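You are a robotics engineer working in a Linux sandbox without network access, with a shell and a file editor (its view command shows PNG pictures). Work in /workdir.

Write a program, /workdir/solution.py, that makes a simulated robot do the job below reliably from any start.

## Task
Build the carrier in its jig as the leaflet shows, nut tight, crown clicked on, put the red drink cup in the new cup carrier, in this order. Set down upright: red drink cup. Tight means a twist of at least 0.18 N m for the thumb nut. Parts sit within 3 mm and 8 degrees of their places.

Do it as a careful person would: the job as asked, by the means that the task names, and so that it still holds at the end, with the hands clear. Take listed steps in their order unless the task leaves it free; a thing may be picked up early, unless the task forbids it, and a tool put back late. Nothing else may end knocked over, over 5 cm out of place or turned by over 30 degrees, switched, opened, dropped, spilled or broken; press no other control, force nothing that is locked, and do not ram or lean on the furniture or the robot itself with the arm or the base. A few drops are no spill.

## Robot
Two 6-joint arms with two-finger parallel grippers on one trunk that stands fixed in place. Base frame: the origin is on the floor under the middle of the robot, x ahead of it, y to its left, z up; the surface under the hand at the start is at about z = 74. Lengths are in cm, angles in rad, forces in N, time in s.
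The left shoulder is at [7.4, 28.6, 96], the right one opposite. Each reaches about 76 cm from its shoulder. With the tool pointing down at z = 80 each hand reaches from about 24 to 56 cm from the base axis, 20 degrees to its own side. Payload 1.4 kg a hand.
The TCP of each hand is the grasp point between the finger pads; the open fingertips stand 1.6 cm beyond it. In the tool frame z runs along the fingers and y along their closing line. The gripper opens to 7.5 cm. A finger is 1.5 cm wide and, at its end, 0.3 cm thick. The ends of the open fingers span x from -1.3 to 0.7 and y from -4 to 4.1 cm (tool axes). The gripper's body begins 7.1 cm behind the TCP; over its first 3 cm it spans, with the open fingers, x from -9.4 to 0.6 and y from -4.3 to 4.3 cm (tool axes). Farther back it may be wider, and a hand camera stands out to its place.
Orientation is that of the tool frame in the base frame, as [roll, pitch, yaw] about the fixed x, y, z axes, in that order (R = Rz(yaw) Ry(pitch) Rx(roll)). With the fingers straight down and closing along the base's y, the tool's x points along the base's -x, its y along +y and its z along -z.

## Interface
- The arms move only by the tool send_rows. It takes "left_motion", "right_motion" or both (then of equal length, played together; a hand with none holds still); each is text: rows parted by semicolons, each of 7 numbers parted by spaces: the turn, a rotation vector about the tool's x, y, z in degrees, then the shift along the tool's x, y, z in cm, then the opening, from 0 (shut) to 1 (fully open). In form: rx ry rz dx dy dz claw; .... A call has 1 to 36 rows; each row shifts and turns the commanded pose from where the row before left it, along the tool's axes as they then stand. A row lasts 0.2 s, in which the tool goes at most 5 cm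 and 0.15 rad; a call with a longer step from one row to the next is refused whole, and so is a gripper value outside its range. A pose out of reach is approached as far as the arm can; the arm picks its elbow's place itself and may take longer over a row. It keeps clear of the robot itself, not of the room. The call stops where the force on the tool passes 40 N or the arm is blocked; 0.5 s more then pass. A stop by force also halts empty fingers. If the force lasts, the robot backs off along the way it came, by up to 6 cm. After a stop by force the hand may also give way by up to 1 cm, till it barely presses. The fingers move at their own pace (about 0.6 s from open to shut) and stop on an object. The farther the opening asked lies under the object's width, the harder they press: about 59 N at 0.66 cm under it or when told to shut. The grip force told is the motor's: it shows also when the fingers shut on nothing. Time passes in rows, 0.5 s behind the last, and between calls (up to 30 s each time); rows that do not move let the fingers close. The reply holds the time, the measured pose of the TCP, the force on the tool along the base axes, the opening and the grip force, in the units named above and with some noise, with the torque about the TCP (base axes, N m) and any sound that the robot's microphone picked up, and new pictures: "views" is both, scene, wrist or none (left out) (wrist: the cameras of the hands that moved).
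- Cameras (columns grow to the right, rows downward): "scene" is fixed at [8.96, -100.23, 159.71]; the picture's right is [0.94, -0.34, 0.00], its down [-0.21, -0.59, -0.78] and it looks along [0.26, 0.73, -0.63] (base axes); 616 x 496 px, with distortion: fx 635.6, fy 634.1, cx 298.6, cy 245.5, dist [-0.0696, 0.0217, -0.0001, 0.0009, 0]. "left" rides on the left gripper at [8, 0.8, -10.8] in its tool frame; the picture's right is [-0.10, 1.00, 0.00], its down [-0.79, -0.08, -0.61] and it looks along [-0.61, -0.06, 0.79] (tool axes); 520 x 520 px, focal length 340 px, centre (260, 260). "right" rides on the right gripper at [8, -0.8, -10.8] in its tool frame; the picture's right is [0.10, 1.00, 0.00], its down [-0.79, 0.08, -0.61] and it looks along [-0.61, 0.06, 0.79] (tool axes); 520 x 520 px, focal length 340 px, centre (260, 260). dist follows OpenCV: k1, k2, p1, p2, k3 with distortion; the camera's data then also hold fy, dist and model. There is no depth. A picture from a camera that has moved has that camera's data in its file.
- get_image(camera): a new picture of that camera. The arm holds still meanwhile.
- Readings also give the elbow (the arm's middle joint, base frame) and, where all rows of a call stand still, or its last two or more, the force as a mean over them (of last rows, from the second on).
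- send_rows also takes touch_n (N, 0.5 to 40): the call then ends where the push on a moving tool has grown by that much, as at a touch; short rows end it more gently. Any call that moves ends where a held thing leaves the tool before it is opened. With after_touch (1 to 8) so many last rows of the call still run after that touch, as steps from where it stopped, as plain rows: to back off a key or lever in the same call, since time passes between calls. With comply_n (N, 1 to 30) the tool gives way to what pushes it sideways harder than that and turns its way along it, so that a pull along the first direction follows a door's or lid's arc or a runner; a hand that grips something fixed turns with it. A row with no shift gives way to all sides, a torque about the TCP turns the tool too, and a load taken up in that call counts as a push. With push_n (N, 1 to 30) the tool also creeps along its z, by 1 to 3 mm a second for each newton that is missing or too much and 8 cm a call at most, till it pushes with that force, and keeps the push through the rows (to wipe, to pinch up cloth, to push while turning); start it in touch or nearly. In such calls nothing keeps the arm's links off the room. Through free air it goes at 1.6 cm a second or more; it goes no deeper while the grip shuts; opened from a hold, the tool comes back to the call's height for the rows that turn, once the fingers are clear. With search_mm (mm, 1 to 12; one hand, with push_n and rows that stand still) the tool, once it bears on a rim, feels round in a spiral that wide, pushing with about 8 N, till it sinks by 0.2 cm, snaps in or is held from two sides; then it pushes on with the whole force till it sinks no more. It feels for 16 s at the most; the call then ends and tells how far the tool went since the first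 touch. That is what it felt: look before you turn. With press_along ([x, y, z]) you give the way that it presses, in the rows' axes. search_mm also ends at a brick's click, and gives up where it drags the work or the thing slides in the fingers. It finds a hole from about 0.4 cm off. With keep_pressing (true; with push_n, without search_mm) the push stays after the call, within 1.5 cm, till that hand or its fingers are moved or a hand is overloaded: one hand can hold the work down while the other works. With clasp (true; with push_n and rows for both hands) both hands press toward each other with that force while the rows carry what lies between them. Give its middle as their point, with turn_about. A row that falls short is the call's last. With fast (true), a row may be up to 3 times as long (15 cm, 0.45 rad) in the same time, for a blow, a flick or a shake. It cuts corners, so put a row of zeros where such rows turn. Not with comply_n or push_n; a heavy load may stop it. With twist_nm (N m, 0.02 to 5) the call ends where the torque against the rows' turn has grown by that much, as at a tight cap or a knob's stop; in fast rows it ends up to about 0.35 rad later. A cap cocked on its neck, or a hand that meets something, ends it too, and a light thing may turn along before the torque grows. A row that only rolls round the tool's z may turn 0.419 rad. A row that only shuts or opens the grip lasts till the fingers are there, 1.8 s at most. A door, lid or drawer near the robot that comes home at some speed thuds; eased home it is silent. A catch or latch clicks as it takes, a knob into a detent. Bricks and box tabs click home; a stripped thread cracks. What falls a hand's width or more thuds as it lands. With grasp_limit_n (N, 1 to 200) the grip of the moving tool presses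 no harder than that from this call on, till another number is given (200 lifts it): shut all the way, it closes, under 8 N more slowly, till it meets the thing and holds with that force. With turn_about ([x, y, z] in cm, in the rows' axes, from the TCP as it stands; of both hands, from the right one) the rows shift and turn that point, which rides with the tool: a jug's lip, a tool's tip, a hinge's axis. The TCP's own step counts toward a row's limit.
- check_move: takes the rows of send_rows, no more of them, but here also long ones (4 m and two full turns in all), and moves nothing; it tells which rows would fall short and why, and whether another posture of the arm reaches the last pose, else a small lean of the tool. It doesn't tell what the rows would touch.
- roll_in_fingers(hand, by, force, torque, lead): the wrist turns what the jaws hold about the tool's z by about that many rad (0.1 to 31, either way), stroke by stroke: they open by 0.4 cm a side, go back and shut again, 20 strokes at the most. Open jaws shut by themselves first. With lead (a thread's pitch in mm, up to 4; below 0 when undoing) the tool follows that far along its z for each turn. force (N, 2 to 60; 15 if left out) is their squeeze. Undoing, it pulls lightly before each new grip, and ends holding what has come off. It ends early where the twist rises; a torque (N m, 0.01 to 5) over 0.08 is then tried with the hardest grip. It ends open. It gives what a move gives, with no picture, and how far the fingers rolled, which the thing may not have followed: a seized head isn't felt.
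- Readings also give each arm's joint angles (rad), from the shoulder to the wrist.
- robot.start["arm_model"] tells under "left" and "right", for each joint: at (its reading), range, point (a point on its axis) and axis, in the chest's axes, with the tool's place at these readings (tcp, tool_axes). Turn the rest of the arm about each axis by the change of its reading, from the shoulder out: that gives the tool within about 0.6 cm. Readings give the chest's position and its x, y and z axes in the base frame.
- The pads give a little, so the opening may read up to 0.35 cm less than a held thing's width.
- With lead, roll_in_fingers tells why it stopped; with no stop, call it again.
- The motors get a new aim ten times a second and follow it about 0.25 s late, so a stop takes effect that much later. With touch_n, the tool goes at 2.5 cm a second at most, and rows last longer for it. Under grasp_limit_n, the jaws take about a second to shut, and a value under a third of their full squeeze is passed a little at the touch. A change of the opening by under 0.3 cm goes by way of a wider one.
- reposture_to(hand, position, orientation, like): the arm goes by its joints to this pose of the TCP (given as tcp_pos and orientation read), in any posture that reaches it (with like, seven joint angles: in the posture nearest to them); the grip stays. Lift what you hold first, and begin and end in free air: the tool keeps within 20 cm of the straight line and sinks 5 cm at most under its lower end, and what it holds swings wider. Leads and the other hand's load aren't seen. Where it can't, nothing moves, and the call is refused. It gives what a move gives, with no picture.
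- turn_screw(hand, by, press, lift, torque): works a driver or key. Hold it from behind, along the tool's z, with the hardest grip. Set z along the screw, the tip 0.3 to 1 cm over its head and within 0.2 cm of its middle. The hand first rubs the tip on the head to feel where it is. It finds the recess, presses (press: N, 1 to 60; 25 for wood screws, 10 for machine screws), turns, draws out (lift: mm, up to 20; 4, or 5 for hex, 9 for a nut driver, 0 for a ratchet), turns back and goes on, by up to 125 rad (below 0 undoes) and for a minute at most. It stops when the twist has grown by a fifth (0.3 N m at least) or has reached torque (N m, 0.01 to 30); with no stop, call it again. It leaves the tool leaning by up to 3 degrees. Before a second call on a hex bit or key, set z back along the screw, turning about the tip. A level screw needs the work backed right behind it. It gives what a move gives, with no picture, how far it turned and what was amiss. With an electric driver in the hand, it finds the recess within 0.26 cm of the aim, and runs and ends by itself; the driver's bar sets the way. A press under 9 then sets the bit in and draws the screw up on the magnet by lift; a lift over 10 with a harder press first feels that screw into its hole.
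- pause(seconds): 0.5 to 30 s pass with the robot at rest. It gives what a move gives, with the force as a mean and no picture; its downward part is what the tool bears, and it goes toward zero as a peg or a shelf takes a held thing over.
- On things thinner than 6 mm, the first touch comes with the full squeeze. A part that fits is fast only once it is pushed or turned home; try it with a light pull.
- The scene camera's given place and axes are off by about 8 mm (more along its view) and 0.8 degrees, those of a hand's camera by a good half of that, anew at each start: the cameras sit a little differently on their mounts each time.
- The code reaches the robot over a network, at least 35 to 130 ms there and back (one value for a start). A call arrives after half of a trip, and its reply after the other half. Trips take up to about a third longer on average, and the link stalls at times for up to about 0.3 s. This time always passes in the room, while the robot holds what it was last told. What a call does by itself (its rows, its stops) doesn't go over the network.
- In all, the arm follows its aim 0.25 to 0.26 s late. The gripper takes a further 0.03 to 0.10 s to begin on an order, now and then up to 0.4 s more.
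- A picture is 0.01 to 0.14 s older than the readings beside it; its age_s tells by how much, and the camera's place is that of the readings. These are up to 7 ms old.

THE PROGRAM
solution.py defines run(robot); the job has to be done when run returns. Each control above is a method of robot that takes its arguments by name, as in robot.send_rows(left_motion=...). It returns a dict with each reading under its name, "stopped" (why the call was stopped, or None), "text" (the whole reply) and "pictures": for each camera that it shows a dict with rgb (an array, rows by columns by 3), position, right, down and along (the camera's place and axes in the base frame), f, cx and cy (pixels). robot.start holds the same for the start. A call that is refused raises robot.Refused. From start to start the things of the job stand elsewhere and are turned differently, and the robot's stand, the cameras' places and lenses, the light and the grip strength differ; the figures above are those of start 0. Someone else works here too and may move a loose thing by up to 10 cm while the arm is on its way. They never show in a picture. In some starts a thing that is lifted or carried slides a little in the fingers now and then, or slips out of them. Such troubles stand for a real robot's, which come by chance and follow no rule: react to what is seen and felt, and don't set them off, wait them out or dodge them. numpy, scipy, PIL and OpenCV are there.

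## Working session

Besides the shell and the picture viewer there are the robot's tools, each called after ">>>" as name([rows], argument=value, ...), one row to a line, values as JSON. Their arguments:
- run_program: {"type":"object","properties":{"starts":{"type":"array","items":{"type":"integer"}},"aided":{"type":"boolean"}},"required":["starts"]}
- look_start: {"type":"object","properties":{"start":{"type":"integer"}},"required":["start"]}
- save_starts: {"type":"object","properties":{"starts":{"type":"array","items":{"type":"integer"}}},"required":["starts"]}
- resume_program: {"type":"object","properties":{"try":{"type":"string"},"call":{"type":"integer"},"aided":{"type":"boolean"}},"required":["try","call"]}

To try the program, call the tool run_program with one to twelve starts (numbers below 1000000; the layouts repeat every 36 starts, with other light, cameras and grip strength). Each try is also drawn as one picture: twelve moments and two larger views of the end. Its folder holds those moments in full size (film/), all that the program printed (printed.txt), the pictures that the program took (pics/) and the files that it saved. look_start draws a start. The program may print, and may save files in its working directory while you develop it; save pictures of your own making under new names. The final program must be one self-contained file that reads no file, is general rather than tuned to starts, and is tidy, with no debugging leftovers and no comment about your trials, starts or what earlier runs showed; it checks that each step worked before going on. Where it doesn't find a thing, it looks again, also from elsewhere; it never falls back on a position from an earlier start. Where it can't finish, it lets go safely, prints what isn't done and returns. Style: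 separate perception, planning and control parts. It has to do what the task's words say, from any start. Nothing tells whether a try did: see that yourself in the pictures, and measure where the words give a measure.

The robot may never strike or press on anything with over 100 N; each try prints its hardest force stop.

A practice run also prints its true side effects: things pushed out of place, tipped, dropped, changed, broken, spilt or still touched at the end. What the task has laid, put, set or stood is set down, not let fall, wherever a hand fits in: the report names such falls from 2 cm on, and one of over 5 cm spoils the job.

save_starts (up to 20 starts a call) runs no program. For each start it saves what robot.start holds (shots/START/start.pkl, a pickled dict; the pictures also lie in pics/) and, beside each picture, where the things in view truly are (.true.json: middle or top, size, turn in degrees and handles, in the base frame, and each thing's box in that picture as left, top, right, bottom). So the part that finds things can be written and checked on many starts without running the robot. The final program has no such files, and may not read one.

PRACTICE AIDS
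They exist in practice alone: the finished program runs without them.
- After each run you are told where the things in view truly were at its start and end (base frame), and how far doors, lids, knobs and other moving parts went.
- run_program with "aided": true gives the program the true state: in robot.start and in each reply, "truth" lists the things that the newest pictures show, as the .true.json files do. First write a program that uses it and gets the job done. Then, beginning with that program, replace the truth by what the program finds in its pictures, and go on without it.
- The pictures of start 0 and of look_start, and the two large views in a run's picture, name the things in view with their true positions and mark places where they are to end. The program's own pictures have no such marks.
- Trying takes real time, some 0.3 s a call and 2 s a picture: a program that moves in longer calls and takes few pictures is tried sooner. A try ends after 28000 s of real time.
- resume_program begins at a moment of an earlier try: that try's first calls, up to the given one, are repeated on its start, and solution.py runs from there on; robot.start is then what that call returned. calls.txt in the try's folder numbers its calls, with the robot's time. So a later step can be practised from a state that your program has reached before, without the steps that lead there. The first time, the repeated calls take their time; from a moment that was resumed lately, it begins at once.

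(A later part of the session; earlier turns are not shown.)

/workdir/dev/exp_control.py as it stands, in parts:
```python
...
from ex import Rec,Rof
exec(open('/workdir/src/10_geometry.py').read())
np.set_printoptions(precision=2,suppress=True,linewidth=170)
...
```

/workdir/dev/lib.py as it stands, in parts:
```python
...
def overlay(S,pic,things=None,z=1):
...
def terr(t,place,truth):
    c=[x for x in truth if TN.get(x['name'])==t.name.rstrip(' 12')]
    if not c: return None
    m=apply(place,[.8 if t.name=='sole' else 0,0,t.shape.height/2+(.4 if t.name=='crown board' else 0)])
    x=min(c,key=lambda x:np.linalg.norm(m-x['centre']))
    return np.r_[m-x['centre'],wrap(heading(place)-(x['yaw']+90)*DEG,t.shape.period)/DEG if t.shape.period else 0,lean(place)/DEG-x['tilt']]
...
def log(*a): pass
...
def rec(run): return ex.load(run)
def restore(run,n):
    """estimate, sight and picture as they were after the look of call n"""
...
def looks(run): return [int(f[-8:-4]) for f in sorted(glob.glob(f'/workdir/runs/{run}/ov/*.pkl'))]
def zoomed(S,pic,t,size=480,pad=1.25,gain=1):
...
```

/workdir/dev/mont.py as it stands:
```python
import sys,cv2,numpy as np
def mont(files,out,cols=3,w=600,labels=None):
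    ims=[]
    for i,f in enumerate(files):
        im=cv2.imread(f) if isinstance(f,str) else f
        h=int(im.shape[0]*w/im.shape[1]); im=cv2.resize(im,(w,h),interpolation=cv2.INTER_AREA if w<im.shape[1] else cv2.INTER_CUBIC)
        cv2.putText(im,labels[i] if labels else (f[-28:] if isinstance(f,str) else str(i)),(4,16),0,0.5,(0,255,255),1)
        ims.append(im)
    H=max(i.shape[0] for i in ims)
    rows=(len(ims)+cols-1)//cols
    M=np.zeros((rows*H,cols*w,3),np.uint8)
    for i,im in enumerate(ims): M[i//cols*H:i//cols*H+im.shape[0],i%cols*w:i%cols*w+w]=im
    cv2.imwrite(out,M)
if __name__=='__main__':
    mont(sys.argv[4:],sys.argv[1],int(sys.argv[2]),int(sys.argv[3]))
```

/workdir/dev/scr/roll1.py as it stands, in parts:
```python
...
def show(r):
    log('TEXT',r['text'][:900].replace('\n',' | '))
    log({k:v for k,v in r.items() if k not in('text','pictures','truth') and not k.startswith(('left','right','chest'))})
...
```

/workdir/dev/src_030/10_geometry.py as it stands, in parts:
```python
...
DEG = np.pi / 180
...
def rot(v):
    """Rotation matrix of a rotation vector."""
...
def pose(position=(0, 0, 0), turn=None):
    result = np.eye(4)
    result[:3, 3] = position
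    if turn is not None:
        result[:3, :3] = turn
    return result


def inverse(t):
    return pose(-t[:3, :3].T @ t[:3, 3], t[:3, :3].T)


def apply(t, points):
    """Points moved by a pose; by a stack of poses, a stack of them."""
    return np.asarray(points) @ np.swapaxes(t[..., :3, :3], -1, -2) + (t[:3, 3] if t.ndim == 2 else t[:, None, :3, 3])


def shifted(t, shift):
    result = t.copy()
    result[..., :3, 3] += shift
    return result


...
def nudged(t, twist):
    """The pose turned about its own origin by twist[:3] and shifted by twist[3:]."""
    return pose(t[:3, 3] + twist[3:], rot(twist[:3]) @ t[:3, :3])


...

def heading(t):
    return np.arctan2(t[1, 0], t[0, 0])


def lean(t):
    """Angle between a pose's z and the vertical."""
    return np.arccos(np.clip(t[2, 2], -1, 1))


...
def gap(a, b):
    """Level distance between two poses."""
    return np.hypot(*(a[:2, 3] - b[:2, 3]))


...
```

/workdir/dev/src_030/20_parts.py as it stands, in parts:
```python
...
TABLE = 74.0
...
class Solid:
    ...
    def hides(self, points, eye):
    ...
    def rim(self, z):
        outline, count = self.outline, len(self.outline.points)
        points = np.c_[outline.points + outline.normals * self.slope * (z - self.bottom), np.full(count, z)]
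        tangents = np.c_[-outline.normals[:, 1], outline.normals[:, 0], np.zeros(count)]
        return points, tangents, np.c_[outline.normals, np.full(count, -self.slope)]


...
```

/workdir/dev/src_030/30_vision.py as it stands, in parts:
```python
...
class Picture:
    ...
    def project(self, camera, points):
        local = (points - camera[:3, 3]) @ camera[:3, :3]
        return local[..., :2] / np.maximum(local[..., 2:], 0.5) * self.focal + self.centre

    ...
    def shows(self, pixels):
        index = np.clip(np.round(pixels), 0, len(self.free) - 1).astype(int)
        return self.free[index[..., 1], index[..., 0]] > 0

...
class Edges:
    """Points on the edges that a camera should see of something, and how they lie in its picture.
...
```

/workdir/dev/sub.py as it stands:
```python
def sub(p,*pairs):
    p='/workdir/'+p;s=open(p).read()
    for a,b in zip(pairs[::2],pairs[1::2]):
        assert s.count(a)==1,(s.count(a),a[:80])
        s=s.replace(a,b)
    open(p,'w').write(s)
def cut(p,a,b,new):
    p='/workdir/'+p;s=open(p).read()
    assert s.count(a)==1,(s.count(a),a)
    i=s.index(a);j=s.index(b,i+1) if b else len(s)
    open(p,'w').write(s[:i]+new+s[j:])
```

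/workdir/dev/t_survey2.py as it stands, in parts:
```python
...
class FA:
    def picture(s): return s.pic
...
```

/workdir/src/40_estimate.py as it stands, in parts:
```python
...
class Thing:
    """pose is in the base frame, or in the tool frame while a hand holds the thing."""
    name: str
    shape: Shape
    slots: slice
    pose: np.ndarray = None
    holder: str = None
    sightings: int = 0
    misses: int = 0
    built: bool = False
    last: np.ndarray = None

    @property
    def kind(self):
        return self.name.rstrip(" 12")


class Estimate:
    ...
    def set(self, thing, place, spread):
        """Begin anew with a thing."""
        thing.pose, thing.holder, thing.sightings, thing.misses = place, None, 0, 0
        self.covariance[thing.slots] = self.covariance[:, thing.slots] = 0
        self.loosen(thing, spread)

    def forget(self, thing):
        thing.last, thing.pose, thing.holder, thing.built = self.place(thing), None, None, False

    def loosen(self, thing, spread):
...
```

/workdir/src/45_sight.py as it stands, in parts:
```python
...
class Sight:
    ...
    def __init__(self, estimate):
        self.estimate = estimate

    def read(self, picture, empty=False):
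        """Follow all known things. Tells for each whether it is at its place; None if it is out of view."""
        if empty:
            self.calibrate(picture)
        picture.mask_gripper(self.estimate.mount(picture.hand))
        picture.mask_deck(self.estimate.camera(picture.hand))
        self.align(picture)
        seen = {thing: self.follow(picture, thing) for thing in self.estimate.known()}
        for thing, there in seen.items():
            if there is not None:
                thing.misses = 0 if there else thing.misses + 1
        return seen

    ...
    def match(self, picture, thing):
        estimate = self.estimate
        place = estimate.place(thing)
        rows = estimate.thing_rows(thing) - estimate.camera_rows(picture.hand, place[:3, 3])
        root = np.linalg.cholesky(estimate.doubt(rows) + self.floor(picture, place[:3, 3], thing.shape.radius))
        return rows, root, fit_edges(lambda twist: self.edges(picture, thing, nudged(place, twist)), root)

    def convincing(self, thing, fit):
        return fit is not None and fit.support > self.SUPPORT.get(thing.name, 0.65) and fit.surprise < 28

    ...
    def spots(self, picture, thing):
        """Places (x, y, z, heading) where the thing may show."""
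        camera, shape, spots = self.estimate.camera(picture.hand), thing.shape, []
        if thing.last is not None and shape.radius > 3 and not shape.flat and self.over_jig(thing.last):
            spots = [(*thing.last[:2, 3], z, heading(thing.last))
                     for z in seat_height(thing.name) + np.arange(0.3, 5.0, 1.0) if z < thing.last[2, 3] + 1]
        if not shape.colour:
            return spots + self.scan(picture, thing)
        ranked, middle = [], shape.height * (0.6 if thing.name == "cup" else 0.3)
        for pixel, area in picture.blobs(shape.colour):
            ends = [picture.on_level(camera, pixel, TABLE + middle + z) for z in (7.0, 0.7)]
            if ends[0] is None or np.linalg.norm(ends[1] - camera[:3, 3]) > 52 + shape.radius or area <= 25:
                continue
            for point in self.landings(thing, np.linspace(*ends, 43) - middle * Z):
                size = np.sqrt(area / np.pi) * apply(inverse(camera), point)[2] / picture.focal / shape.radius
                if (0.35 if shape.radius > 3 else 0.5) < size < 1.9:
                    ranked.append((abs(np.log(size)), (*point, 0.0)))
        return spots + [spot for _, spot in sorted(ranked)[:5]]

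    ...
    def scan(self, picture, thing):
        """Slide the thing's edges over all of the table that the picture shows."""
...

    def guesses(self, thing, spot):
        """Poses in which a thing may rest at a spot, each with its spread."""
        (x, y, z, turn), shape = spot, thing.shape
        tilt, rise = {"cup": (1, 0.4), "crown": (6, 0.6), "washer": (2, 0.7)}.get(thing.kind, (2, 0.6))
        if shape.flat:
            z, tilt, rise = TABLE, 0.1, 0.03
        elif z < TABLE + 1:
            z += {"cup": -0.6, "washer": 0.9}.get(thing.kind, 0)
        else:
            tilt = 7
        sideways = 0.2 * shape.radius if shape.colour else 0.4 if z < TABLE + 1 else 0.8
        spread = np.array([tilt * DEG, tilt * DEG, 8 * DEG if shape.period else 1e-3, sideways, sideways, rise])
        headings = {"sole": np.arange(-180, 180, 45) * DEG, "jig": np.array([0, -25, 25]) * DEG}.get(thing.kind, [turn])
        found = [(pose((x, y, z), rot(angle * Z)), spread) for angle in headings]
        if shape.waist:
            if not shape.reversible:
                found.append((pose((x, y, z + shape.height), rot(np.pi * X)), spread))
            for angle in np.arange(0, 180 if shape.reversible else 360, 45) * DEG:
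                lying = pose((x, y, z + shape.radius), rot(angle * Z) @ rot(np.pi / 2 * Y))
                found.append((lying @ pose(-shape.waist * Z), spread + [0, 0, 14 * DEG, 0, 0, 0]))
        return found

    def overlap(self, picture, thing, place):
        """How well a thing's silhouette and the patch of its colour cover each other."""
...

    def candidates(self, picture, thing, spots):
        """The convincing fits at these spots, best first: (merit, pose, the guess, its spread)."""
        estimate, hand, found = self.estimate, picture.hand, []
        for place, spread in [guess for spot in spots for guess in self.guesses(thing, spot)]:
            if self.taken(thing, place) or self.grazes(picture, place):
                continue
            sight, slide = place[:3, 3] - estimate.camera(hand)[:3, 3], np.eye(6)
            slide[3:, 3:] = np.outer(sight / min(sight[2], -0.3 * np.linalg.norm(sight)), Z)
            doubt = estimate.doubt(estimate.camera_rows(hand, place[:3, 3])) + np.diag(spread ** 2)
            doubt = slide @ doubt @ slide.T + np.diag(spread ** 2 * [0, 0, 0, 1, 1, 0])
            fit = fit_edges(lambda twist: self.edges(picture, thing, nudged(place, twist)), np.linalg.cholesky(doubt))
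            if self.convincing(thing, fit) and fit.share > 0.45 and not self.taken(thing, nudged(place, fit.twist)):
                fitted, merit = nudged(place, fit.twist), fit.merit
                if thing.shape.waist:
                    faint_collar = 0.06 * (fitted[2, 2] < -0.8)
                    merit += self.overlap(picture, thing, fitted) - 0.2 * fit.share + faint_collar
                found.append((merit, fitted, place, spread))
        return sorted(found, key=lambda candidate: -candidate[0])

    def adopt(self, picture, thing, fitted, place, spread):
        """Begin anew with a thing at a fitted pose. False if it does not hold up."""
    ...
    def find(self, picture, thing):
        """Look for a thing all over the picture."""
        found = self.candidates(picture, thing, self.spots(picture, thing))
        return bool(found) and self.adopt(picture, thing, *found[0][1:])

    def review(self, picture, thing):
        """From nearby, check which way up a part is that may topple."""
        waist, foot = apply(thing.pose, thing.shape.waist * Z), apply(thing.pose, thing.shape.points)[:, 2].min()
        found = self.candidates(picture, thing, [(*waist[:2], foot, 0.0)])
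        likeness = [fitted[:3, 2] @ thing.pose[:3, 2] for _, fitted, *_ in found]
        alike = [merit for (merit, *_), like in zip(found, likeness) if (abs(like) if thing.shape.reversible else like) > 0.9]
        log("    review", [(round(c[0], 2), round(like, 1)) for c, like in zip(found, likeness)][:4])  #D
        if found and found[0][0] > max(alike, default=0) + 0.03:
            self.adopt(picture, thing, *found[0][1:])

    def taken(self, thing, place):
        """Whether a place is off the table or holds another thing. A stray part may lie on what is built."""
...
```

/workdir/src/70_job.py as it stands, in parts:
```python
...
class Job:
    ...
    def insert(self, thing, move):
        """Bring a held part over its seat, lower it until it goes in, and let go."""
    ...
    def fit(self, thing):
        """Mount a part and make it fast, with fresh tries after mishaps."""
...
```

View /workdir/dev/m1.png

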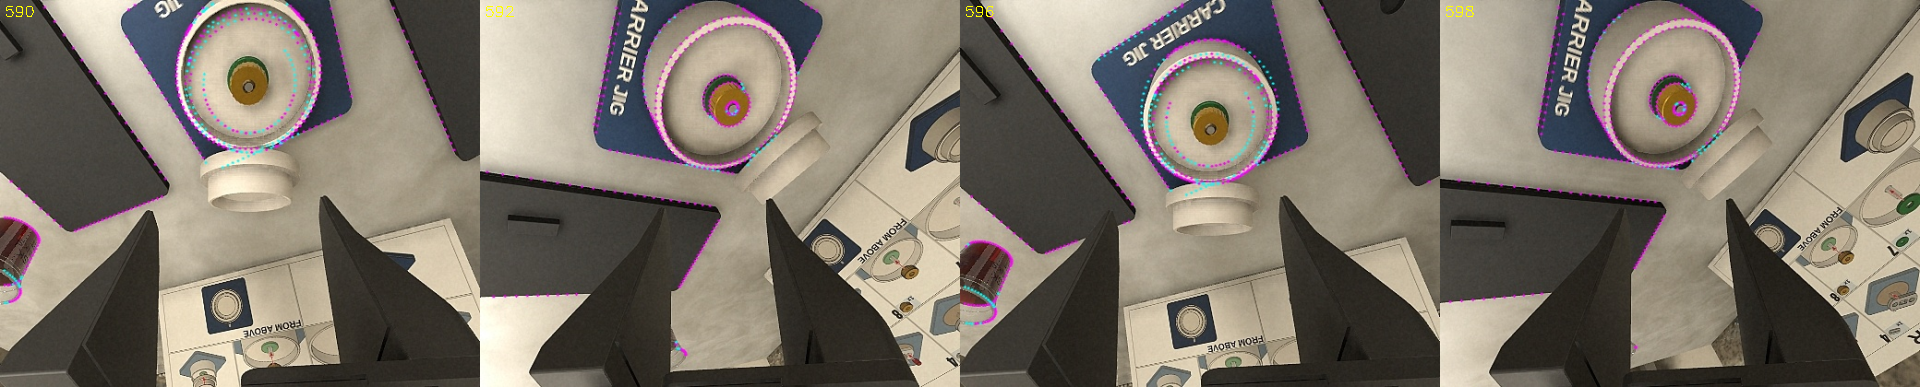

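```bash
cd /workdir/runs; for d in 01[0-9]_* 02* 030*; do [ -f $d/log.txt ] && awk -v d=$d '/=====/{p=$3} /held thing left|has slipped/{print d, $1, p, $4,$5,$6,$7}' $d/log.txt; done; cat ../src/30_vision.py
```

```text
010_start0 77 ballast stopped in row 5
013_start1 402 on stopped in row 16
013_start1 414 on stopped in row 17
013_start1 420 on stopped in row 17
013_start1 426 on stopped in row 17
013_start1 432 on stopped in row 15
013_start1 438 on stopped in row 16
022_start3 813 crown in row 12 (right
022_start33 685 cup in row 9 (right
022_start33 765 cup cup has slipped 
025_start33 686 cup in row 9 (right
025_start33 719 cup cup has slipped 
025_start33 767 cup cup has slipped 
028_start33 752 over cup has slipped 
028_start33 1072 over cup has slipped 
030_start19 550 crown in row 15 (right
030_start19 584 crown in row 11 (left
030_start21 78 ballast in row 8 (left
030_start7 221 shell in row 6 (left


# ======================================================================================
# Perception: pictures, and fitting a shape's edges to them
# ======================================================================================

def sample(image, at):
    at = at.astype(np.float32)
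    return cv2.remap(image, at[..., 0], at[..., 1], cv2.INTER_LINEAR, borderMode=cv2.BORDER_REPLICATE)


def ramp(value, low, high):
    return np.clip((value - low) / (high - low), 0, 1)


class Picture:
    """A hand camera's picture, white-balanced on the grey gripper that it always shows."""

    def __init__(self, data, hand, width):
        self.hand, self.width, self.rgb = hand, width, data["rgb"]
        self.focal, self.centre = data["f"], np.array([data["cx"], data["cy"]]) - 0.5
        rgb = self.rgb.astype(np.float32)
        self.colours = cv2.GaussianBlur(rgb, (0, 0), 0.7)
        grey = np.median(cv2.blur(rgb[-80:-10, 130:-130], (7, 7)).reshape(-1, 3), 0) + 1
        balanced = cv2.GaussianBlur(rgb, (0, 0), 1.0) * (grey[1] / grey)
        logs = np.log(balanced + 8)
        self.red, self.blue = logs[..., 0] - logs[..., 1], logs[..., 2] - logs[..., 1]
        self.light = np.log(self.colours.mean(2) + 15)
        self.grain = np.percentile(np.linalg.norm(np.diff(cv2.blur(self.colours, (1, 3)), axis=1), axis=2), 40)
        self.tones, self.fields = {}, {}
        self.free = np.ones(rgb.shape[:2], np.uint8)

    def project(self, camera, points):
        local = (points - camera[:3, 3]) @ camera[:3, :3]
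        return local[..., :2] / np.maximum(local[..., 2:], 0.5) * self.focal + self.centre

    def on_level(self, camera, pixel, z):
        """The point at height z that shows at a pixel; None above the horizon."""
        ray = camera[:3, :3] @ np.r_[(pixel - self.centre) / self.focal, 1]
        return camera[:3, 3] + ray * (z - camera[2, 3]) / ray[2] if ray[2] < -0.2 else None

    def mask_gripper(self, mount):
        hidden = np.zeros_like(self.free)
        for finger in finger_contours(self.hand, self.width):
            pad = finger[3, 1]
            root = [(0.55, pad, -1.0), (0.6, pad, -7.0), (-6.0, pad, -5.0), finger[0] * [1, 1.12, 1.3]]
            for points in (np.vstack([finger[1:6], root[:1]]), np.vstack([finger[[0, 1, 5, 6]], root])):
                cv2.fillConvexPoly(hidden, cv2.convexHull(self.project(mount, points).astype(np.int32)), 1)
        hidden[int(self.project(mount, np.array([-4.4, 0, -2.9]))[1]):] = 1
        self.free = 1 - cv2.dilate(hidden, np.ones((7, 7), np.uint8))
        self.free[:4] = self.free[:, :4] = self.free[:, -4:] = 0

    def mask_deck(self, camera):
        pixels = np.indices(self.free.shape)[::-1].transpose(1, 2, 0)
        rays = np.dstack([(pixels - self.centre) / self.focal, np.ones(self.free.shape)]) @ camera[:3, :3].T
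        self.free[behind_deck(camera[:3, 3], rays, 0.35)] = 0

    def shows(self, pixels):
        index = np.clip(np.round(pixels), 0, len(self.free) - 1).astype(int)
        return self.free[index[..., 1], index[..., 0]] > 0

    def tone(self, name):
        """A map that is high inside a thing of that tone; a step of one is a clear edge."""
        if name not in self.tones:
            red, blue = self.red, self.blue
            self.tones[name] = {
                "blue": lambda: ramp(blue - red, 0.25, 0.6),
                "green": lambda: ramp(np.minimum(-red, -blue), 0.15, 0.5),
                "red": lambda: ramp(red + np.minimum(blue + 0.3, 0), 0.3, 0.8),
                "drink": lambda: ramp(red + np.minimum(blue + 0.25, 0), 0.12, 0.42),
                "brown": lambda: ramp(np.minimum(2 * red, -blue), 0.08, 0.27) * ramp(red - blue, 1.0, 0.8),
                "gold": lambda: ramp(-blue, 0.3, 0.75) * ramp(red, -0.15, 0.0) * ramp(red + blue, -0.1, -0.4),
                "dark": lambda: -5 * self.light,
                "light": lambda: 7 * self.light,
                "any": lambda: 7 * self.light,
            }[name]().astype(np.float32)
        return self.tones[name]

    def field(self, name):
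        """The direction in which a tone falls, near clear edges, spread over a few pixels."""
        if name not in self.fields:
            smooth = cv2.GaussianBlur(self.tone(name), (0, 0), 1.5)
            slope = np.dstack([cv2.Sobel(smooth, cv2.CV_32F, *order) for order in ((1, 0), (0, 1))]) / -8
            self.fields[name] = slope / np.sqrt((slope ** 2).sum(2, keepdims=True) + 0.06 ** 2) * self.free[..., None]
        return self.fields[name]

    def blobs(self, name):
        """Middle and area of each patch of a colour."""
        mask = ((self.tone(name) > 0.6) & (self.free > 0)).astype(np.uint8)
        count, _, stats, middles = cv2.connectedComponentsWithStats(mask)
        return [(middles[i], stats[i, cv2.CC_STAT_AREA]) for i in range(1, count)]

    def border(self, name):
        """The pixels round the largest patch of a colour, with its dents filled."""
        mask = (self.tone(name) > 0.5).astype(np.uint8)
        patches = cv2.findContours(mask, cv2.RETR_EXTERNAL, cv2.CHAIN_APPROX_NONE)[0]
        if not patches:
            return []
        filled = cv2.fillConvexPoly(np.zeros_like(mask), cv2.convexHull(max(patches, key=cv2.contourArea)), 1)
        return cv2.findContours(filled, cv2.RETR_EXTERNAL, cv2.CHAIN_APPROX_NONE)[0][0][:, 0]


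class Edges:
    """Points on the edges that a camera should see of something, and how they lie in its picture.

    A weight below zero marks the rim of a hole."""

    def __init__(self, picture, camera, contours, place, blockers=(), masked=True):
        contours = [c for c in contours if len(c[0]) and c[3] != "none"]
        points = apply(place, np.vstack([c[0] for c in contours]))
        tangents, outward = (np.vstack([c[i] for c in contours]) @ place[:3, :3].T for i in (1, 2))
        tones, weights = (np.concatenate([[c[i]] * len(c[0]) for c in contours]) for i in (3, 4))
        pixels = picture.project(camera, points)
        along = unit(picture.project(camera, points + 0.01 * tangents) - pixels)
        normals = np.c_[along[:, 1], -along[:, 0]]
        normals *= np.where(((picture.project(camera, points + 0.01 * outward) - pixels) * normals).sum(1) < 0, -1, 1)[:, None]
        keep = picture.shows(pixels) if masked else (abs(pixels - picture.centre) < picture.centre - 4).all(1)
        for shape, where in blockers:
            local = inverse(where)
            ahead, eye = apply(local, points), apply(local, camera[:3, 3])
            for solid in shape.solids:
                keep &= solid.clear or ~solid.hides(ahead, eye)
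        self.picture, self.camera, self.origin = picture, camera, place[:3, 3]
        self.share = abs(weights[keep]).sum() / abs(weights).sum()
        self.points, self.pixels, self.normals = points[keep], pixels[keep], normals[keep]
        self.tones, self.weights, self.outer = tones[keep], abs(weights[keep]), weights[keep] > 0.5

    def join(self, others, origin):
        for name in ("points", "pixels", "normals", "tones", "weights", "outer"):
            setattr(self, name, np.concatenate([getattr(edges, name) for edges in [self, *others]]))
        self.origin = origin
        return self

    def slopes(self):
        """Pixels along each normal per turn and shift of the thing, and per blur that swells it."""
        local = apply(inverse(self.camera), self.points)
        pull = np.c_[self.normals, -(self.normals * local[:, :2]).sum(1) / local[:, 2]] / local[:, 2:]
        pull = self.picture.focal * pull @ self.camera[:3, :3].T
        return np.c_[np.cross(self.points - self.origin, pull), pull, self.outer]

    def scan(self, shifts, limit=70):
        """How well the picture agrees with the edges, for each of many shifts in space."""
        pick = np.unique(np.linspace(0, len(self.points) - 1, limit).astype(int))
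        moved = (self.points[pick, None] + shifts).astype(np.float32)
        pixels, total = self.picture.project(self.camera.astype(np.float32), moved), 0
        for tone in set(self.tones[pick]):
            rows = self.tones[pick] == tone
            field = sample(self.picture.field(tone), pixels[rows])
            normals = self.normals[pick][rows].astype(np.float32)
            agree = field[..., 0] * normals[:, :1] + field[..., 1] * normals[:, 1:]
            agree = agree * agree * agree
            total = total + self.weights[pick][rows] @ (abs(agree) if tone == "any" else np.maximum(agree, -0.2))
        return total / self.weights[pick].sum()

    def measure(self, reach):
        """Distance along each normal to the likeliest edge in the picture, and how clear that is."""
        steps = np.arange(-np.ceil(reach) - 2.5, np.ceil(reach) + 2.6, 0.5)
        line = self.pixels[:, None] + steps[:, None] * self.normals[:, None]
        aside = np.c_[-self.normals[:, 1], self.normals[:, 0]][:, None]
        left, middle, right = (sample(self.picture.colours, line + k * aside) for k in (-1.2, 0, 1.2))
        profile = (left + middle + right) / 3
        rise = np.linalg.norm(profile[:, 5:-3] - profile[:, 3:-5], axis=2)
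        slant = np.linalg.norm(left - right, axis=2)[:, 4:-4] / 2.4
        clear = rise ** 2 / (rise ** 2 + (1.5 + 2.5 * self.picture.grain) ** 2 + 3 * slant ** 2)
        for tone in set(self.tones) - {"any"}:
            rows = self.tones == tone
            values = sample(self.picture.tone(tone), line[rows])
            clear[rows] *= ramp(values[:, :-8] - values[:, 8:], 0, 0.5)
        clear[:, 1:-1] *= (rise[:, 1:-1] >= rise[:, 2:]) & (rise[:, 1:-1] >= rise[:, :-2])
        clear[:, [0, -1]] = 0
        steps = steps[4:-4]
        best = np.clip((clear * (rise + 5) ** 0.4 * np.exp(-(steps / reach) ** 2)).argmax(1), 1, len(steps) - 2)
        rows = np.arange(len(best))
        before, peak, after = (rise[rows, best + k] for k in (-1, 0, 1))
        fine = np.clip(0.5 * (before - after) / np.minimum(before - 2 * peak + after, -1e-6), -1, 1)
        return steps[best] + 0.5 * fine, clear[rows, best]


@dataclass
class Fit:
    """A fitted twist, as a multiple of the prior's root, with what is left of the prior's spread."""
    steps: np.ndarray
    spread: np.ndarray
    twist: np.ndarray
    support: float
    share: float

    @property
    def surprise(self):
        return self.steps @ self.steps

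    @property
    def merit(self):
        return self.support + 0.2 * self.share - 0.005 * self.surprise


def fit_edges(edges_at, root):
    """Find the twist that lays edges_at(twist) on the picture; root is a root of its prior covariance."""
    edges = edges_at(np.zeros(6))
    if len(edges.points) < 8:
        return None
    sight = edges.points.mean(0) - edges.camera[:3, 3]
    across = np.linalg.svd(sight[None])[2][1:]
    pixel = np.linalg.norm(sight) / edges.picture.focal
    pull = across @ np.c_[-skew(edges.points.mean(0) - edges.origin), np.eye(3)] @ root
    spread = pull @ pull.T + (0.3 * pixel) ** 2 * np.eye(2)
    gain = pull.T @ np.linalg.inv(spread)
    slopes = edges.slopes()[:, :6] @ root
    reach = np.clip(2.5 + 2 * np.sqrt((slopes @ (np.eye(6) - gain @ pull) * slopes).sum(1).mean()), 3, 14)
    extent, starts = min(3.5 * np.sqrt(np.linalg.eigvalsh(spread)[-1]), 3.0), [np.zeros(2)]
    if extent > 3 * pixel:
        line = np.linspace(-extent, extent, min(int(extent / pixel) * 2 + 1, 41))
        grid = np.array(np.meshgrid(line, line)).reshape(2, -1).T
        score, starts = edges.scan(grid @ across) - 0.008 * (grid @ np.linalg.inv(spread) * grid).sum(1), []
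        floor = score.max() - 0.25
        while len(starts) < 3 and score.max() > floor:
            starts.append(grid[score.argmax()])
            score[np.linalg.norm(grid - starts[-1], axis=1) < 4.5 * pixel] = -9
    best = None
    for start in starts:
        fit = refine(edges_at, root, np.r_[gain @ start, 0], reach)
        if fit and (best is None or fit.merit > best.merit):
            best = fit
        if best and best.support > 0.88:
            break
    return best


def refine(edges_at, root, steps, reach):
    """Gauss-Newton with a narrowing search. The seventh step is how much blur swells the thing."""
    scale = np.block([[root, np.zeros((6, 1))], [np.zeros((1, 6)), 0.25]])
    while True:
        edges = edges_at(root @ steps[:6])
        if len(edges.points) < 8:
            return None
        offsets, clear = edges.measure(reach)
        slopes = edges.slopes() @ scale
        wanted = offsets + slopes[:, :6] @ steps[:6]
        trust = edges.weights * clear * min(1, 60 / len(offsets)) / max(0.4, reach / 8) ** 2
        for width in (reach, reach / 2, reach / 3):
            weights = trust / (1 + ((wanted - slopes @ steps) / width) ** 2) ** 2
            information = np.eye(7) + slopes.T @ (slopes * weights[:, None])
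            steps = np.linalg.solve(information, slopes.T @ (weights * wanted))
        if reach < 2.3:
            break
        reach = max(0.7 * reach, 2.0)
    fits = (abs(wanted - slopes @ steps) < 1.1) * ramp(clear, 0.1, 0.5)
    weights = edges.weights ** 2
    return Fit(steps[:6], np.linalg.inv(information)[:6, :6], root @ steps[:6],
               fits @ weights / weights.sum(), edges.share)
```

```bash
cd /workdir/dev; cat > t_crown.py <<'EOF'
from lib import *
import re
for p in sys.argv[1:]:
  for d in sorted(glob.glob(f'/workdir/runs/{p}_start*')):
    run=d.split('/')[-1];t=open(d+'/log.txt').read()
    m=re.search(r'(\d+) +===== crown',t)
    if not m: continue
    L=rec(run)
    gs=[int(x) for x in re.findall(r'(\d+) gripped 0\.[6-9]|(?:^)$',t) if x]+[int(x) for x in re.findall(r'(\d+) gripped 1\.[0-2]',t)]
    for g in gs:
        if g<int(m[1]): continue
        k=L[g][1];h='left' if 'left_motion' in k else 'right';o=[];last=None
        for i in range(g,min(g+60,len(L))):
            w=L[i][2][h+'_width']
            if w!=last: o.append(f"{L[i][2]['clock']-L[g][2]['clock']:.0f}s:{w}");last=w
            if w>1.3 or w<.2: break
        b=re.search(rf'{g-1} before grip (\[.*?\])',t)
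        print(run,g,h[0],L[g+1][2][h+'_grip_force'],b and b[1],*o)
EOF
python3 t_crown.py 022 030
```

```text
022_start10 565 r 49.9 [-0.53  0.2  -1.07] 0s:0.89 27s:1.99
022_start18 1022 r 54.7 [-0.57 -0.33 -4.13] 0s:0.88 3s:0.86 14s:0.85 30s:0.84 33s:2.04
022_start25 543 r 55.7 [-0.72  0.1  -1.45] 0s:0.9 1s:0.88 40s:1.98
022_start26 701 r 54.8 [-0.6  -0.06  0.13] 0s:0.8 36s:0.74 52s:2.02
022_start3 809 r 59.9 [-0.6  -0.07 -1.18] 0s:0.92 7s:0.0
022_start3 832 r 60.4 [ 0.27 -0.36  0.29] 0s:0.82 3s:0.78 37s:1.97
022_start31 729 r 51.0 [-0.55  0.76  0.32] 0s:0.75 23s:0.68 42s:0.66 47s:1.98
022_start33 623 l 54.3 [-1.64  2.68 -4.86] 0s:0.92 26s:0.9 34s:0.8 42s:0.76 49s:1.95
022_start4 742 r 50.5 [-0.09  1.07 -0.17] 0s:0.82 37s:0.78 56s:1.99
030_start12 561 r 59.9 [ 1.2   1.45 -0.42] 0s:0.86 8s:0.84 27s:2.04
030_start13 590 r 49.9 [ 0.25 -0.57  0.81] 0s:0.71 23s:0.68 28s:1.98
030_start14 1023 r 59.7 [ 0.61 -0.36  0.84] 0s:0.78 15s:0.74 34s:2.05
030_start15 603 r 56.6 [-1.57 -0.3  -2.27] 0s:0.91 32s:2.02
030_start16 677 r 54.1 [ 0.53  3.21 -2.52] 0s:0.96 3s:0.95 8s:0.93 34s:0.92 39s:2.02
030_start17 618 r 57.8 [ 1.39  0.47 -0.8 ] 0s:0.82 29s:2.03
030_start19 546 r 55.6 [-1.18  0.03 -4.27] 0s:0.88 8s:0.0
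030_start19 580 l 55.1 [ 3.07  3.41 -4.  ] 0s:0.95 3s:0.92 7s:0.0
030_start2 681 l 51.8 [-0.99  1.15 -3.62] 0s:0.96 4s:0.94 32s:0.92 34s:2.02
030_start20 565 r 50.8 [ 0.95 -0.57  0.87] 0s:0.84 10s:0.8 29s:2.01
030_start21 600 r 56.7 [-2.53 -0.21 -3.97] 0s:0.92 3s:0.88 33s:1.97
030_start7 592 r 57.0 [-1.53 -0.56 -3.4 ] 0s:0.8 3s:0.77 9s:0.64 12s:0.61 37s:0.58 44s:2.05
030_start8 628 l 53.7 [ 0.62 -0.8   0.74] 0s:0.81 12s:0.78 37s:1.98
```

```bash
cd /workdir; python3 - <<'EOF'
import sys; sys.path.insert(0,'dev')
from sub import *
P='src/45_sight.py'
sub(P,
'''        self.estimate = estimate

    def read(''','''        self.estimate, self.shown = estimate, []

    def read(''',
'''        for thing, there in seen.items():
            if there is not None:
                thing.misses''','''        self.shown = [thing for thing, there in seen.items() if there]
        for thing, there in seen.items():
            if there is not None:
                thing.misses''',
'''        """Places (x, y, z, heading) where the thing may show."""''','''        """Places where the thing may show."""''',
'''            spots = [(*thing.last[:2, 3], z, heading(thing.last))
''','''            spots = [pose((*thing.last[:2, 3], z), rot(heading(thing.last) * Z))
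''',
'''                    ranked.append((abs(np.log(size)), (*point, 0.0)))
        return spots + [spot for _, spot in sorted(ranked)[:5]]''','''                    ranked.append((abs(np.log(size)), *point))
        return spots + [pose(point) for _, *point in sorted(ranked)[:5]]''',
'''        (x, y, z, turn), shape = spot, thing.shape
        tilt, rise = {"cup": (1, 0.4), "crown": (6, 0.6), "washer": (2, 0.7)}.get(thing.kind, (2, 0.6))
        if shape.flat:
''','''        (x, y, z), turn, shape = spot[:3, 3], heading(spot), thing.shape
        tilt, rise = {"cup": (1, 0.4), "crown": (6, 0.6), "washer": (2, 0.7)}.get(thing.kind, (2, 0.6))
        if lean(spot) > 5 * DEG:
            return [(spot, np.array([9 * DEG, 9 * DEG, 12 * DEG if shape.period else 1e-3, 0.5, 0.5, 0.8]))]
        if thing.last is not None and thing.name in ("sole", "ballast", "shell"):
            tilt = 5
        if shape.flat:
''',
'''            if self.convincing(thing, fit) and fit.share > 0.45 and not self.taken(thing, nudged(place, fit.twist)):
                fitted, merit = nudged(place, fit.twist), fit.merit
                if thing.shape.waist:
                    faint_collar = 0.06 * (fitted[2, 2] < -0.8)
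                    merit += self.overlap(picture, thing, fitted) - 0.2 * fit.share + faint_collar
                found.append((merit, fitted, place, spread))
''','''            if not self.convincing(thing, fit) or fit.share <= 0.45:
                continue
            fitted, merit = nudged(place, fit.twist), fit.merit
            if thing.shape.waist:
                faint_collar = 0.06 * (fitted[2, 2] < -0.8)
                merit += self.overlap(picture, thing, fitted) - 0.2 * fit.share + faint_collar
            if not self.taken(thing, fitted) and not self.covers(picture, thing, fitted):
                found.append((merit, fitted, place, spread))
''',
'''    def candidates(self''','''    def covers(self, picture, thing, place):
        """Whether a thing at this place would hide a small coloured part that the picture shows."""
        local = inverse(place)
        eye = apply(local, self.estimate.camera(picture.hand)[:3, 3])
        for other in self.shown:
            if other is not thing and other.built and other.shape.colour and other.shape.radius < 3:
                points = apply(local @ other.pose, other.shape.points)
                if np.any([solid.hides(points, eye) for solid in thing.shape.solids], axis=0).mean() > 0.9:
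                    return True
        return False

    def candidates(self''',
'''        """Look for a thing all over the picture."""
        found = self.candidates(picture, thing, self.spots(picture, thing))
        return bool(found) and self.adopt(picture, thing, *found[0][1:])
''','''        """Look for a thing all over the picture. A large one that has left the fingers may lean on something."""
        found = self.candidates(picture, thing, self.spots(picture, thing))
        if thing.fell and thing.name in ("ballast", "shell", "crown") and not (found and found[0][0] > 0.95):
            found += self.candidates(picture, thing, self.scan(picture, thing, leaning=True))
        return bool(found) and self.adopt(picture, thing, *max(found, key=lambda candidate: candidate[0])[1:])
''',
'''[(*waist[:2], foot, 0.0)])''','''[pose((*waist[:2], foot))])''')
cut(P,'    def scan(self','    def guesses(','''    def scan(self, picture, thing, leaning=False):
        """Slide the thing's edges over all of the table that the picture shows; leaning, only near where it fell."""
        shape, camera, found = thing.shape, self.estimate.camera(picture.hand), []
        step, tile = (0.6, 12.0) if shape.flat else (0.35, 7.0)
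        line = np.arange(-tile / 2, tile / 2, step)
        shifts = np.array(np.meshgrid(line, line, 0)).reshape(3, -1).T
        turns = np.arange(-shape.period / 2, shape.period / 2, (0.9 + leaning) / shape.radius) if shape.period else [0]
        tilts = [tilt * DEG * rot(k * np.pi / 4 * Z) @ X for tilt in (20, 40) for k in range(8)] if leaning else [0 * X]
        for x, y in itertools.product(np.arange(22, 76, tile), np.arange(-60, 64, tile)):
            middle = np.array([x, y, TABLE + (0 if shape.flat else 0.8)])
            if np.linalg.norm(middle - camera[:3, 3]) > 54 or leaning and gap(pose(middle), thing.last) > 21 or \\
                    not picture.shows(picture.project(camera, middle + shifts[::7])).any():
                continue
            for turn, tilt in itertools.product(turns, tilts):
                place = pose(middle + 0.8 * shape.radius * np.linalg.norm(tilt) * Z, rot(tilt) @ rot(turn * Z))
                eye = apply(inverse(place), camera[:3, 3])
                contours = [contour for solid in shape.solids for contour in solid.contours(eye)]
                edges = Edges(picture, camera, contours, place, masked=False)
                if edges.share > 0.4:
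                    score = edges.scan(shifts, 48) * edges.share ** 0.5
                    found.append((score.max(), shifted(place, shifts[score.argmax()])))
        spots = []
        for score, spot in sorted(found, key=lambda entry: -entry[0]):
            if score > 0.25 and len(spots) < 4 + 4 * leaning and not self.taken(thing, spot) and \\
                    all(gap(spot, other) > 1.5 for other in spots):
                spots.append(spot)
        return spots

''')
sub('src/40_estimate.py','''    built: bool = False
''','''    built: bool = False
    fell: bool = False
''','''        thing.last, thing.pose, thing.holder, thing.built = self.place(thing), None, None, False
''','''        thing.last, thing.fell = self.place(thing), thing.fell or thing.holder is not None
        thing.pose, thing.holder, thing.built = None, None, False
''')
EOF
cat > dev/t_leaning.py <<'EOF'
from lib import *
run=sys.argv[1];name=sys.argv[2];last=None;ims=[];lab=[]
L=rec(run)
for n in looks(run):
    if not int(sys.argv[3])<=n<=int(sys.argv[4]): continue
    E,S,pic,d=restore(run,n);t=E[name]
    if last is None: last=t.last
    t.pose=None;t.holder=None;t.last=last;t.fell=True;t0=time.time()
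    S.read(pic);t1=time.time()
    sp=S.scan(pic,t,True);t2=time.time()
    c=S.candidates(pic,t,S.spots(pic,t));c2=S.candidates(pic,t,sp)
    f=lambda c:[(round(m,2),P[:3,3].round(1).tolist(),round(lean(P)/DEG)) for m,P,*_ in c[:3]]
    ok=S.find(pic,t)
    print(n,f'{t2-t1:.1f}s',f(c),f(c2),ok and terr(t,t.pose,d['truth']), 'nosee' if terr(t,last,d['truth']) is None else '')
    ims.append(overlay(S,pic)[:420]);lab.append(str(n))
mont(ims[:12],'/workdir/dev/m1.png',4,450,lab[:12])
EOF
cd dev; python3 t_leaning.py 030_start19 crown 586 650 2>&1 | sed 's/np.float64//g' | cut -c1-260
```

```text
590 1.0s [] [((0.69), [60.7, -1.0, 77.2], 41)] [  8.34 -12.25   0.16   0.     1.67] 
592 1.0s [] [] False 
596 1.1s [] [] False 
598 1.0s [] [((0.73), [64.9, 24.9, 75.8], 33)] [12.31 13.77 -1.07  0.   -6.26] 
602 1.1s [] [] False 
604 1.0s [] [((0.68), [62.1, 11.2, 77.0], 34)] [ 9.62  0.    0.06  0.   -4.85] 
608 1.1s [] [((0.72), [60.6, 7.4, 78.3], 41)] [ 8.3  -3.55  1.33  0.    1.41] 
610 1.1s [] [] False 
612 1.0s [] [] False 
616 1.1s [] [((0.89), [51.7, 11.7, 77.2], 39)] [-0.73  0.16  0.17  0.    0.21] 
618 1.0s [] [] False 
622 1.1s [] [] False 
624 1.0s [] [] False 
628 1.0s [] [] False 
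630 0.9s [] [] False 
634 1.1s [] [] False 
636 1.1s [] [] False 
640 1.1s [] [((0.73), [62.1, 9.9, 77.4], 41)] False 
642 1.2s [] [((0.7), [61.4, 4.6, 77.0], 34)] [ 8.9  -6.66  0.16  0.   -4.87] 
647 0.7s [] [] False 
```

```bash
cd /workdir/dev; cat > t_leaning2.py <<'EOF'
from lib import *
run='030_start19';name='crown'
last=restore(run,590)[0][name].last
E,S,pic,d=restore(run,616);t=E[name];t.pose=None;t.last=last;t.fell=True;S.read(pic);S.find(pic,t);P=inverse(E['jig'].pose)@t.pose
print(t.pose,E['jig'].pose[:3,3],last[:3,3]);ims=[];lab=[]
for n in (590,592,596,598,602,604,608,610,616,622,628,647):
    E,S,pic,d=restore(run,n);t=E[name];t.pose=None;t.last=last;t.fell=True;S.read(pic)
    place=E['jig'].pose@P
    E.set(t,place,[3*DEG]*3+[.3]*3);f=S.match(pic,t)[2]
    if f: t.pose=nudged(t.pose,f.twist)
    e=S.edges(pic,t,t.pose);sc=e.scan(np.zeros((1,3)),48) if len(e.points) else 0
    print(n,f and (round(f.support,2),round(f.share,2)),sc)
    ims.append(zoomed(S,pic,t,380,1.5));lab.append(str(n))
mont(ims,'/workdir/dev/m1.png',4,380,lab)
EOF
python3 t_leaning2.py
```

```text
[[ 0.82 -0.    0.57 51.74]
 [ 0.19  0.94 -0.27 11.75]
 [-0.54  0.34  0.77 77.17]
 [ 0.    0.    0.    1.  ]] [43.86 15.05 74.01] [46.24 13.68 83.16]
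590 (np.float64(0.77), np.float64(0.83)) [0.65]
592 (np.float64(0.74), np.float64(0.67)) [0.61]
596 (np.float64(0.8), np.float64(0.81)) [0.64]
598 (np.float64(0.74), np.float64(0.7)) [0.61]
602 (np.float64(0.8), np.float64(0.82)) [0.59]
604 (np.float64(0.72), np.float64(0.73)) [0.57]
608 (np.float64(0.79), np.float64(0.81)) [0.62]
610 (np.float64(0.82), np.float64(0.43)) [0.74]
616 (np.float64(0.78), np.float64(0.82)) [0.6]
622 (np.float64(0.78), np.float64(0.81)) [0.62]
628 (np.float64(0.8), np.float64(0.81)) [0.64]
647 (np.float64(0.79), np.float64(0.32)) [0.58]
```

View /workdir/dev/m1.png

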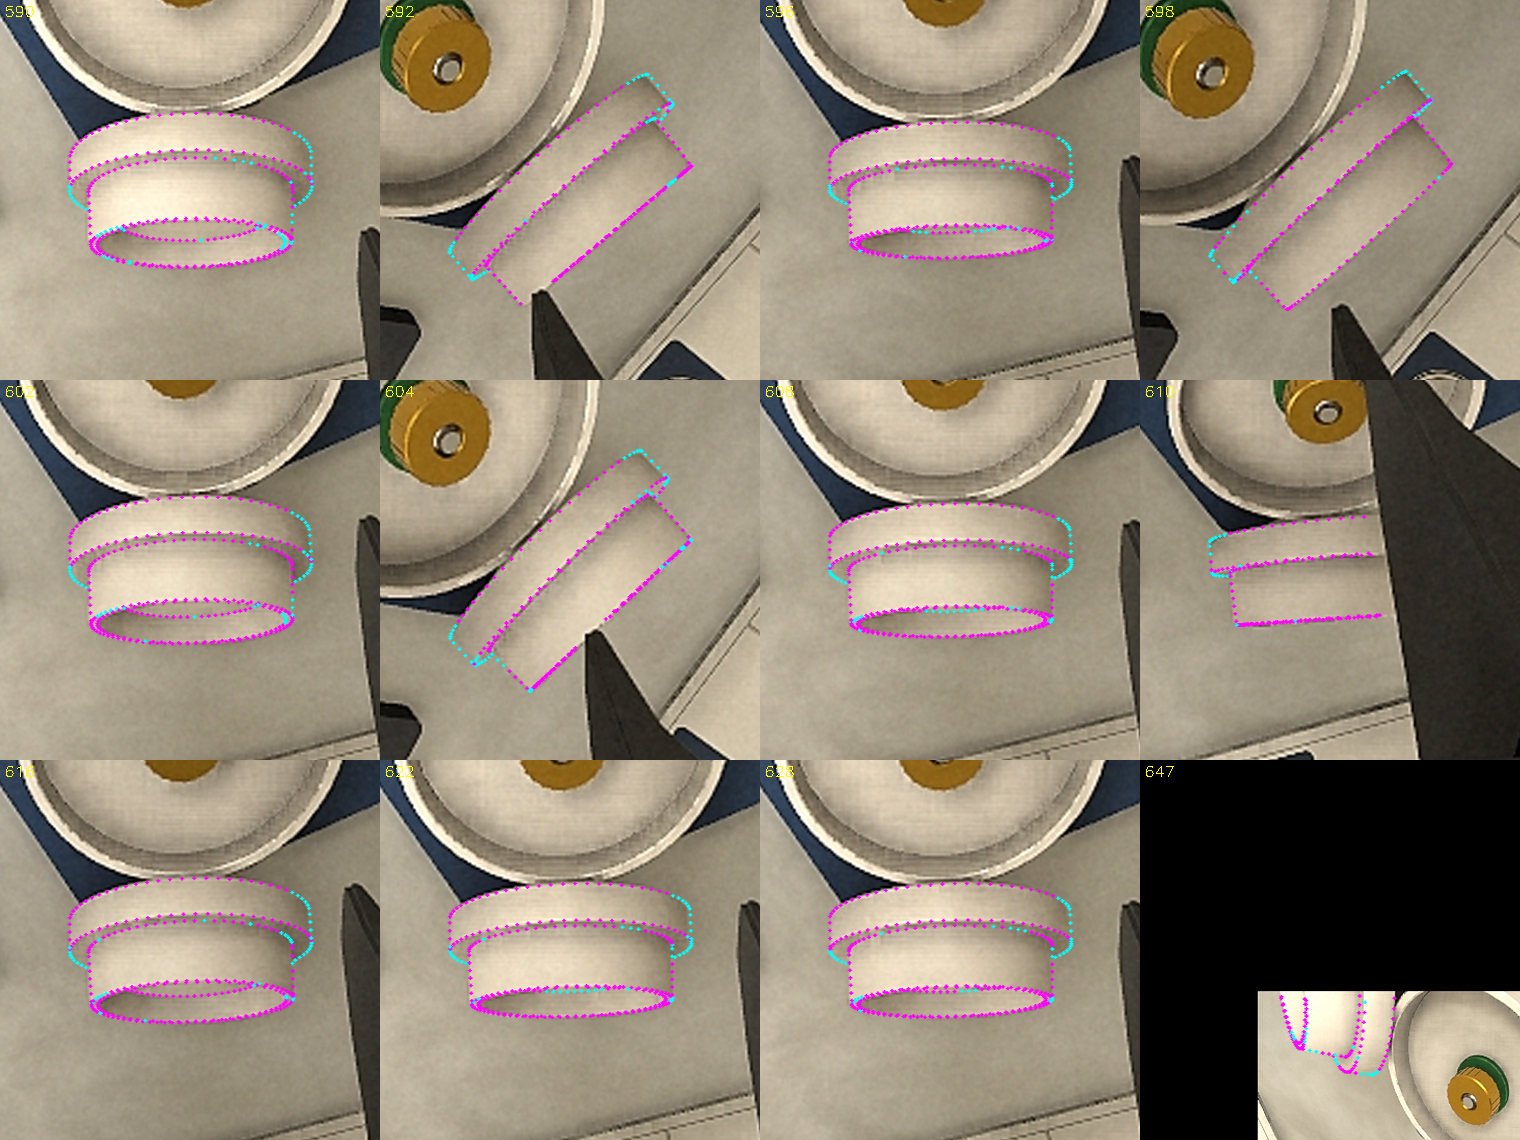

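```bash
cd /workdir; python3 - <<'EOF'
import sys; sys.path.insert(0,'dev')
from sub import *
P='src/45_sight.py'
cut(P,'    def scan(self','    def guesses(','''    def sweep(self, picture, thing, trials):
        """Slide the thing's edges from each place by all its shifts. The few poses that agree best with the picture."""
        camera, found, spots = self.estimate.camera(picture.hand), [], []
        for place, shifts in trials:
            if np.linalg.norm((place - camera)[:3, 3]) < 54 and picture.shows(picture.project(camera, place[:3, 3] + shifts[::7])).any():
                eye = apply(inverse(place), camera[:3, 3])
                contours = [contour for solid in thing.shape.solids for contour in solid.contours(eye)]
                edges = Edges(picture, camera, contours, place, masked=False)
                if edges.share > 0.4:
                    score = edges.scan(shifts, 48) * edges.share ** 0.5
                    found.append((score.max(), shifted(place, shifts[score.argmax()])))
        for score, spot in sorted(found, key=lambda entry: -entry[0]):
            if score > 0.25 and len(spots) < 4 and all(gap(spot, other) > 1.5 for other in spots) and \\
                    not self.taken(thing, spot) and not self.covers(picture, thing, spot):
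                spots.append(spot)
        return spots

    def scan(self, picture, thing):
        """Search all of the table that the picture shows."""
        shape = thing.shape
        step, tile, z = (0.6, 12.0, TABLE) if shape.flat else (0.35, 7.0, TABLE + 0.8)
        line = np.arange(-tile / 2, tile / 2, step)
        shifts = grid(line, line, 0)
        return self.sweep(picture, thing, [(pose(point, rot(turn * Z)), shifts) for turn in shape.turns(0.9) for point
                                           in grid(np.arange(22, 76, tile), np.arange(-60, 64, tile), z)])

    def leanings(self, picture, thing):
        """Search round the work for a thing that leans on it, with its low side outward."""
        shifts, trials = grid(np.arange(-5.5, 5.6, 0.35), np.arange(-0.7, 0.8, 0.35), np.arange(0, 4.5, 0.7)), []
        for side in np.arange(0, 360, 12) * DEG:
            frame = pose(self.estimate["jig"].pose[:3, 3], rot(side * Z))
            for tilt, turn in itertools.product(np.arange(14, 61, 7) * DEG, thing.shape.turns(1.5)):
                place = pose((5.5, 0, thing.shape.radius * np.sin(tilt)), rot(tilt * Y) @ rot(turn * Z))
                trials.append((frame @ place, shifts @ frame[:3, :3].T))
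        return self.sweep(picture, thing, trials)

''')
sub(P,'''        if thing.fell and thing.name in ("ballast", "shell", "crown") and not (found and found[0][0] > 0.95):
            found += self.candidates(picture, thing, self.scan(picture, thing, leaning=True))
''','''        if thing.fell and thing.name in ("ballast", "shell", "crown") and not (found and found[0][0] > 0.95):
            found += [entry for entry in self.candidates(picture, thing, self.leanings(picture, thing)) if entry[0] > 0.76]
''','''may lean on something."""''','''may lean on the work."""''',
'''np.array([9 * DEG, 9 * DEG, 12 * DEG if shape.period else 1e-3, 0.5, 0.5, 0.8])''','''np.array([5 * DEG, 5 * DEG, 10 * DEG if shape.period else 1e-3, 0.3, 0.3, 0.8])''')
sub('src/10_geometry.py','''def heading(t):''','''def grid(*axes):
    """All combinations of these coordinates, one a row."""
    return np.array(np.meshgrid(*axes), float).reshape(len(axes), -1).T


def heading(t):''')
sub('src/20_parts.py','''    @property
    def flat(self):''','''    def turns(self, step):
        """The headings at which it looks different, so far apart along its rim."""
        return np.arange(-self.period / 2, self.period / 2, step / self.radius) if self.period else [0.0]

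    @property
    def flat(self):''')
sub('src/30_vision.py','''        grid = np.array(np.meshgrid(line, line)).reshape(2, -1).T
        score, starts = edges.scan(grid @ across) - 0.008 * (grid @ np.linalg.inv(spread) * grid).sum(1), []
''','''        shifts = grid(line, line)
        score, starts = edges.scan(shifts @ across) - 0.008 * (shifts @ np.linalg.inv(spread) * shifts).sum(1), []
''','''            starts.append(grid[score.argmax()])
            score[np.linalg.norm(grid - starts[-1], axis=1) < 4.5 * pixel] = -9''','''            starts.append(shifts[score.argmax()])
            score[np.linalg.norm(shifts - starts[-1], axis=1) < 4.5 * pixel] = -9''')
sub('dev/t_leaning.py','S.scan(pic,t,True)','S.leanings(pic,t)')
EOF
cd dev; python3 t_leaning.py 030_start19 crown 586 690 2>&1 | sed 's/np.float64//g' | cut -c1-260
```

```text
590 0.9s [] [((0.93), [51.8, 11.7, 77.1], 39)] [-0.64  0.15  0.03  0.    0.02] 
592 1.0s [] [((0.71), [51.4, 11.9, 77.2], 41)] False 
596 1.1s [] [((0.96), [51.8, 11.8, 77.1], 39)] [-0.71  0.18  0.13  0.    0.1 ] 
598 1.3s [] [((0.88), [51.3, 12.0, 77.3], 41)] [-1.16  0.34  0.29  0.    2.04] 
602 1.1s [] [] False 
604 1.0s [] [] False 
608 1.0s [] [((0.94), [51.7, 11.8, 77.3], 39)] [-0.82  0.23  0.28  0.    0.3 ] 
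610 1.0s [] [((0.82), [50.3, 13.0, 78.2], 44)] [-1.98  1.52  1.14  0.    5.04] 
612 1.0s [] [((0.75), [50.1, 11.3, 78.0], 41)] False 
616 1.0s [] [] False 
618 0.8s [] [] False 
622 1.0s [] [((0.94), [51.7, 11.8, 77.2], 39)] [-0.76  0.19  0.21  0.    0.19] 
624 0.9s [] [((0.84), [51.5, 11.8, 77.3], 39)] [-1.03  0.2   0.25  0.    0.75] 
628 1.1s [] [((0.96), [51.7, 11.8, 77.3], 39)] [-0.8   0.2   0.26  0.    0.26] 
630 0.7s [] [((0.84), [51.7, 11.8, 77.1], 39)] [-0.79  0.17  0.12  0.   -0.01] 
634 0.7s [] [((0.98), [51.7, 11.8, 77.2], 39)] [-0.8   0.17  0.23  0.    0.36] 
636 1.0s [] [] False 
640 0.8s [] [] False 
642 1.0s [] [] False 
647 0.6s [] [] False 
651 1.3s [] [((0.72), [44.0, 19.0, 81.0], 50)] False 
656 1.4s [] [((0.99), [51.7, 11.7, 77.2], 39)] [-0.78  0.15  0.19  0.    0.11] 
659 1.1s [] [((0.97), [51.3, 11.5, 77.3], 39)] [-1.14 -0.11  0.28  0.    0.05] 
664 1.2s [] [] False 
666 1.2s [] [] False 
669 1.2s [] [] False 
674 1.2s [] [] False 
677 1.2s [] [((0.79), [51.5, 11.6, 77.3], 39)] [-0.69  0.08  0.06  0.   -0.01] 
```

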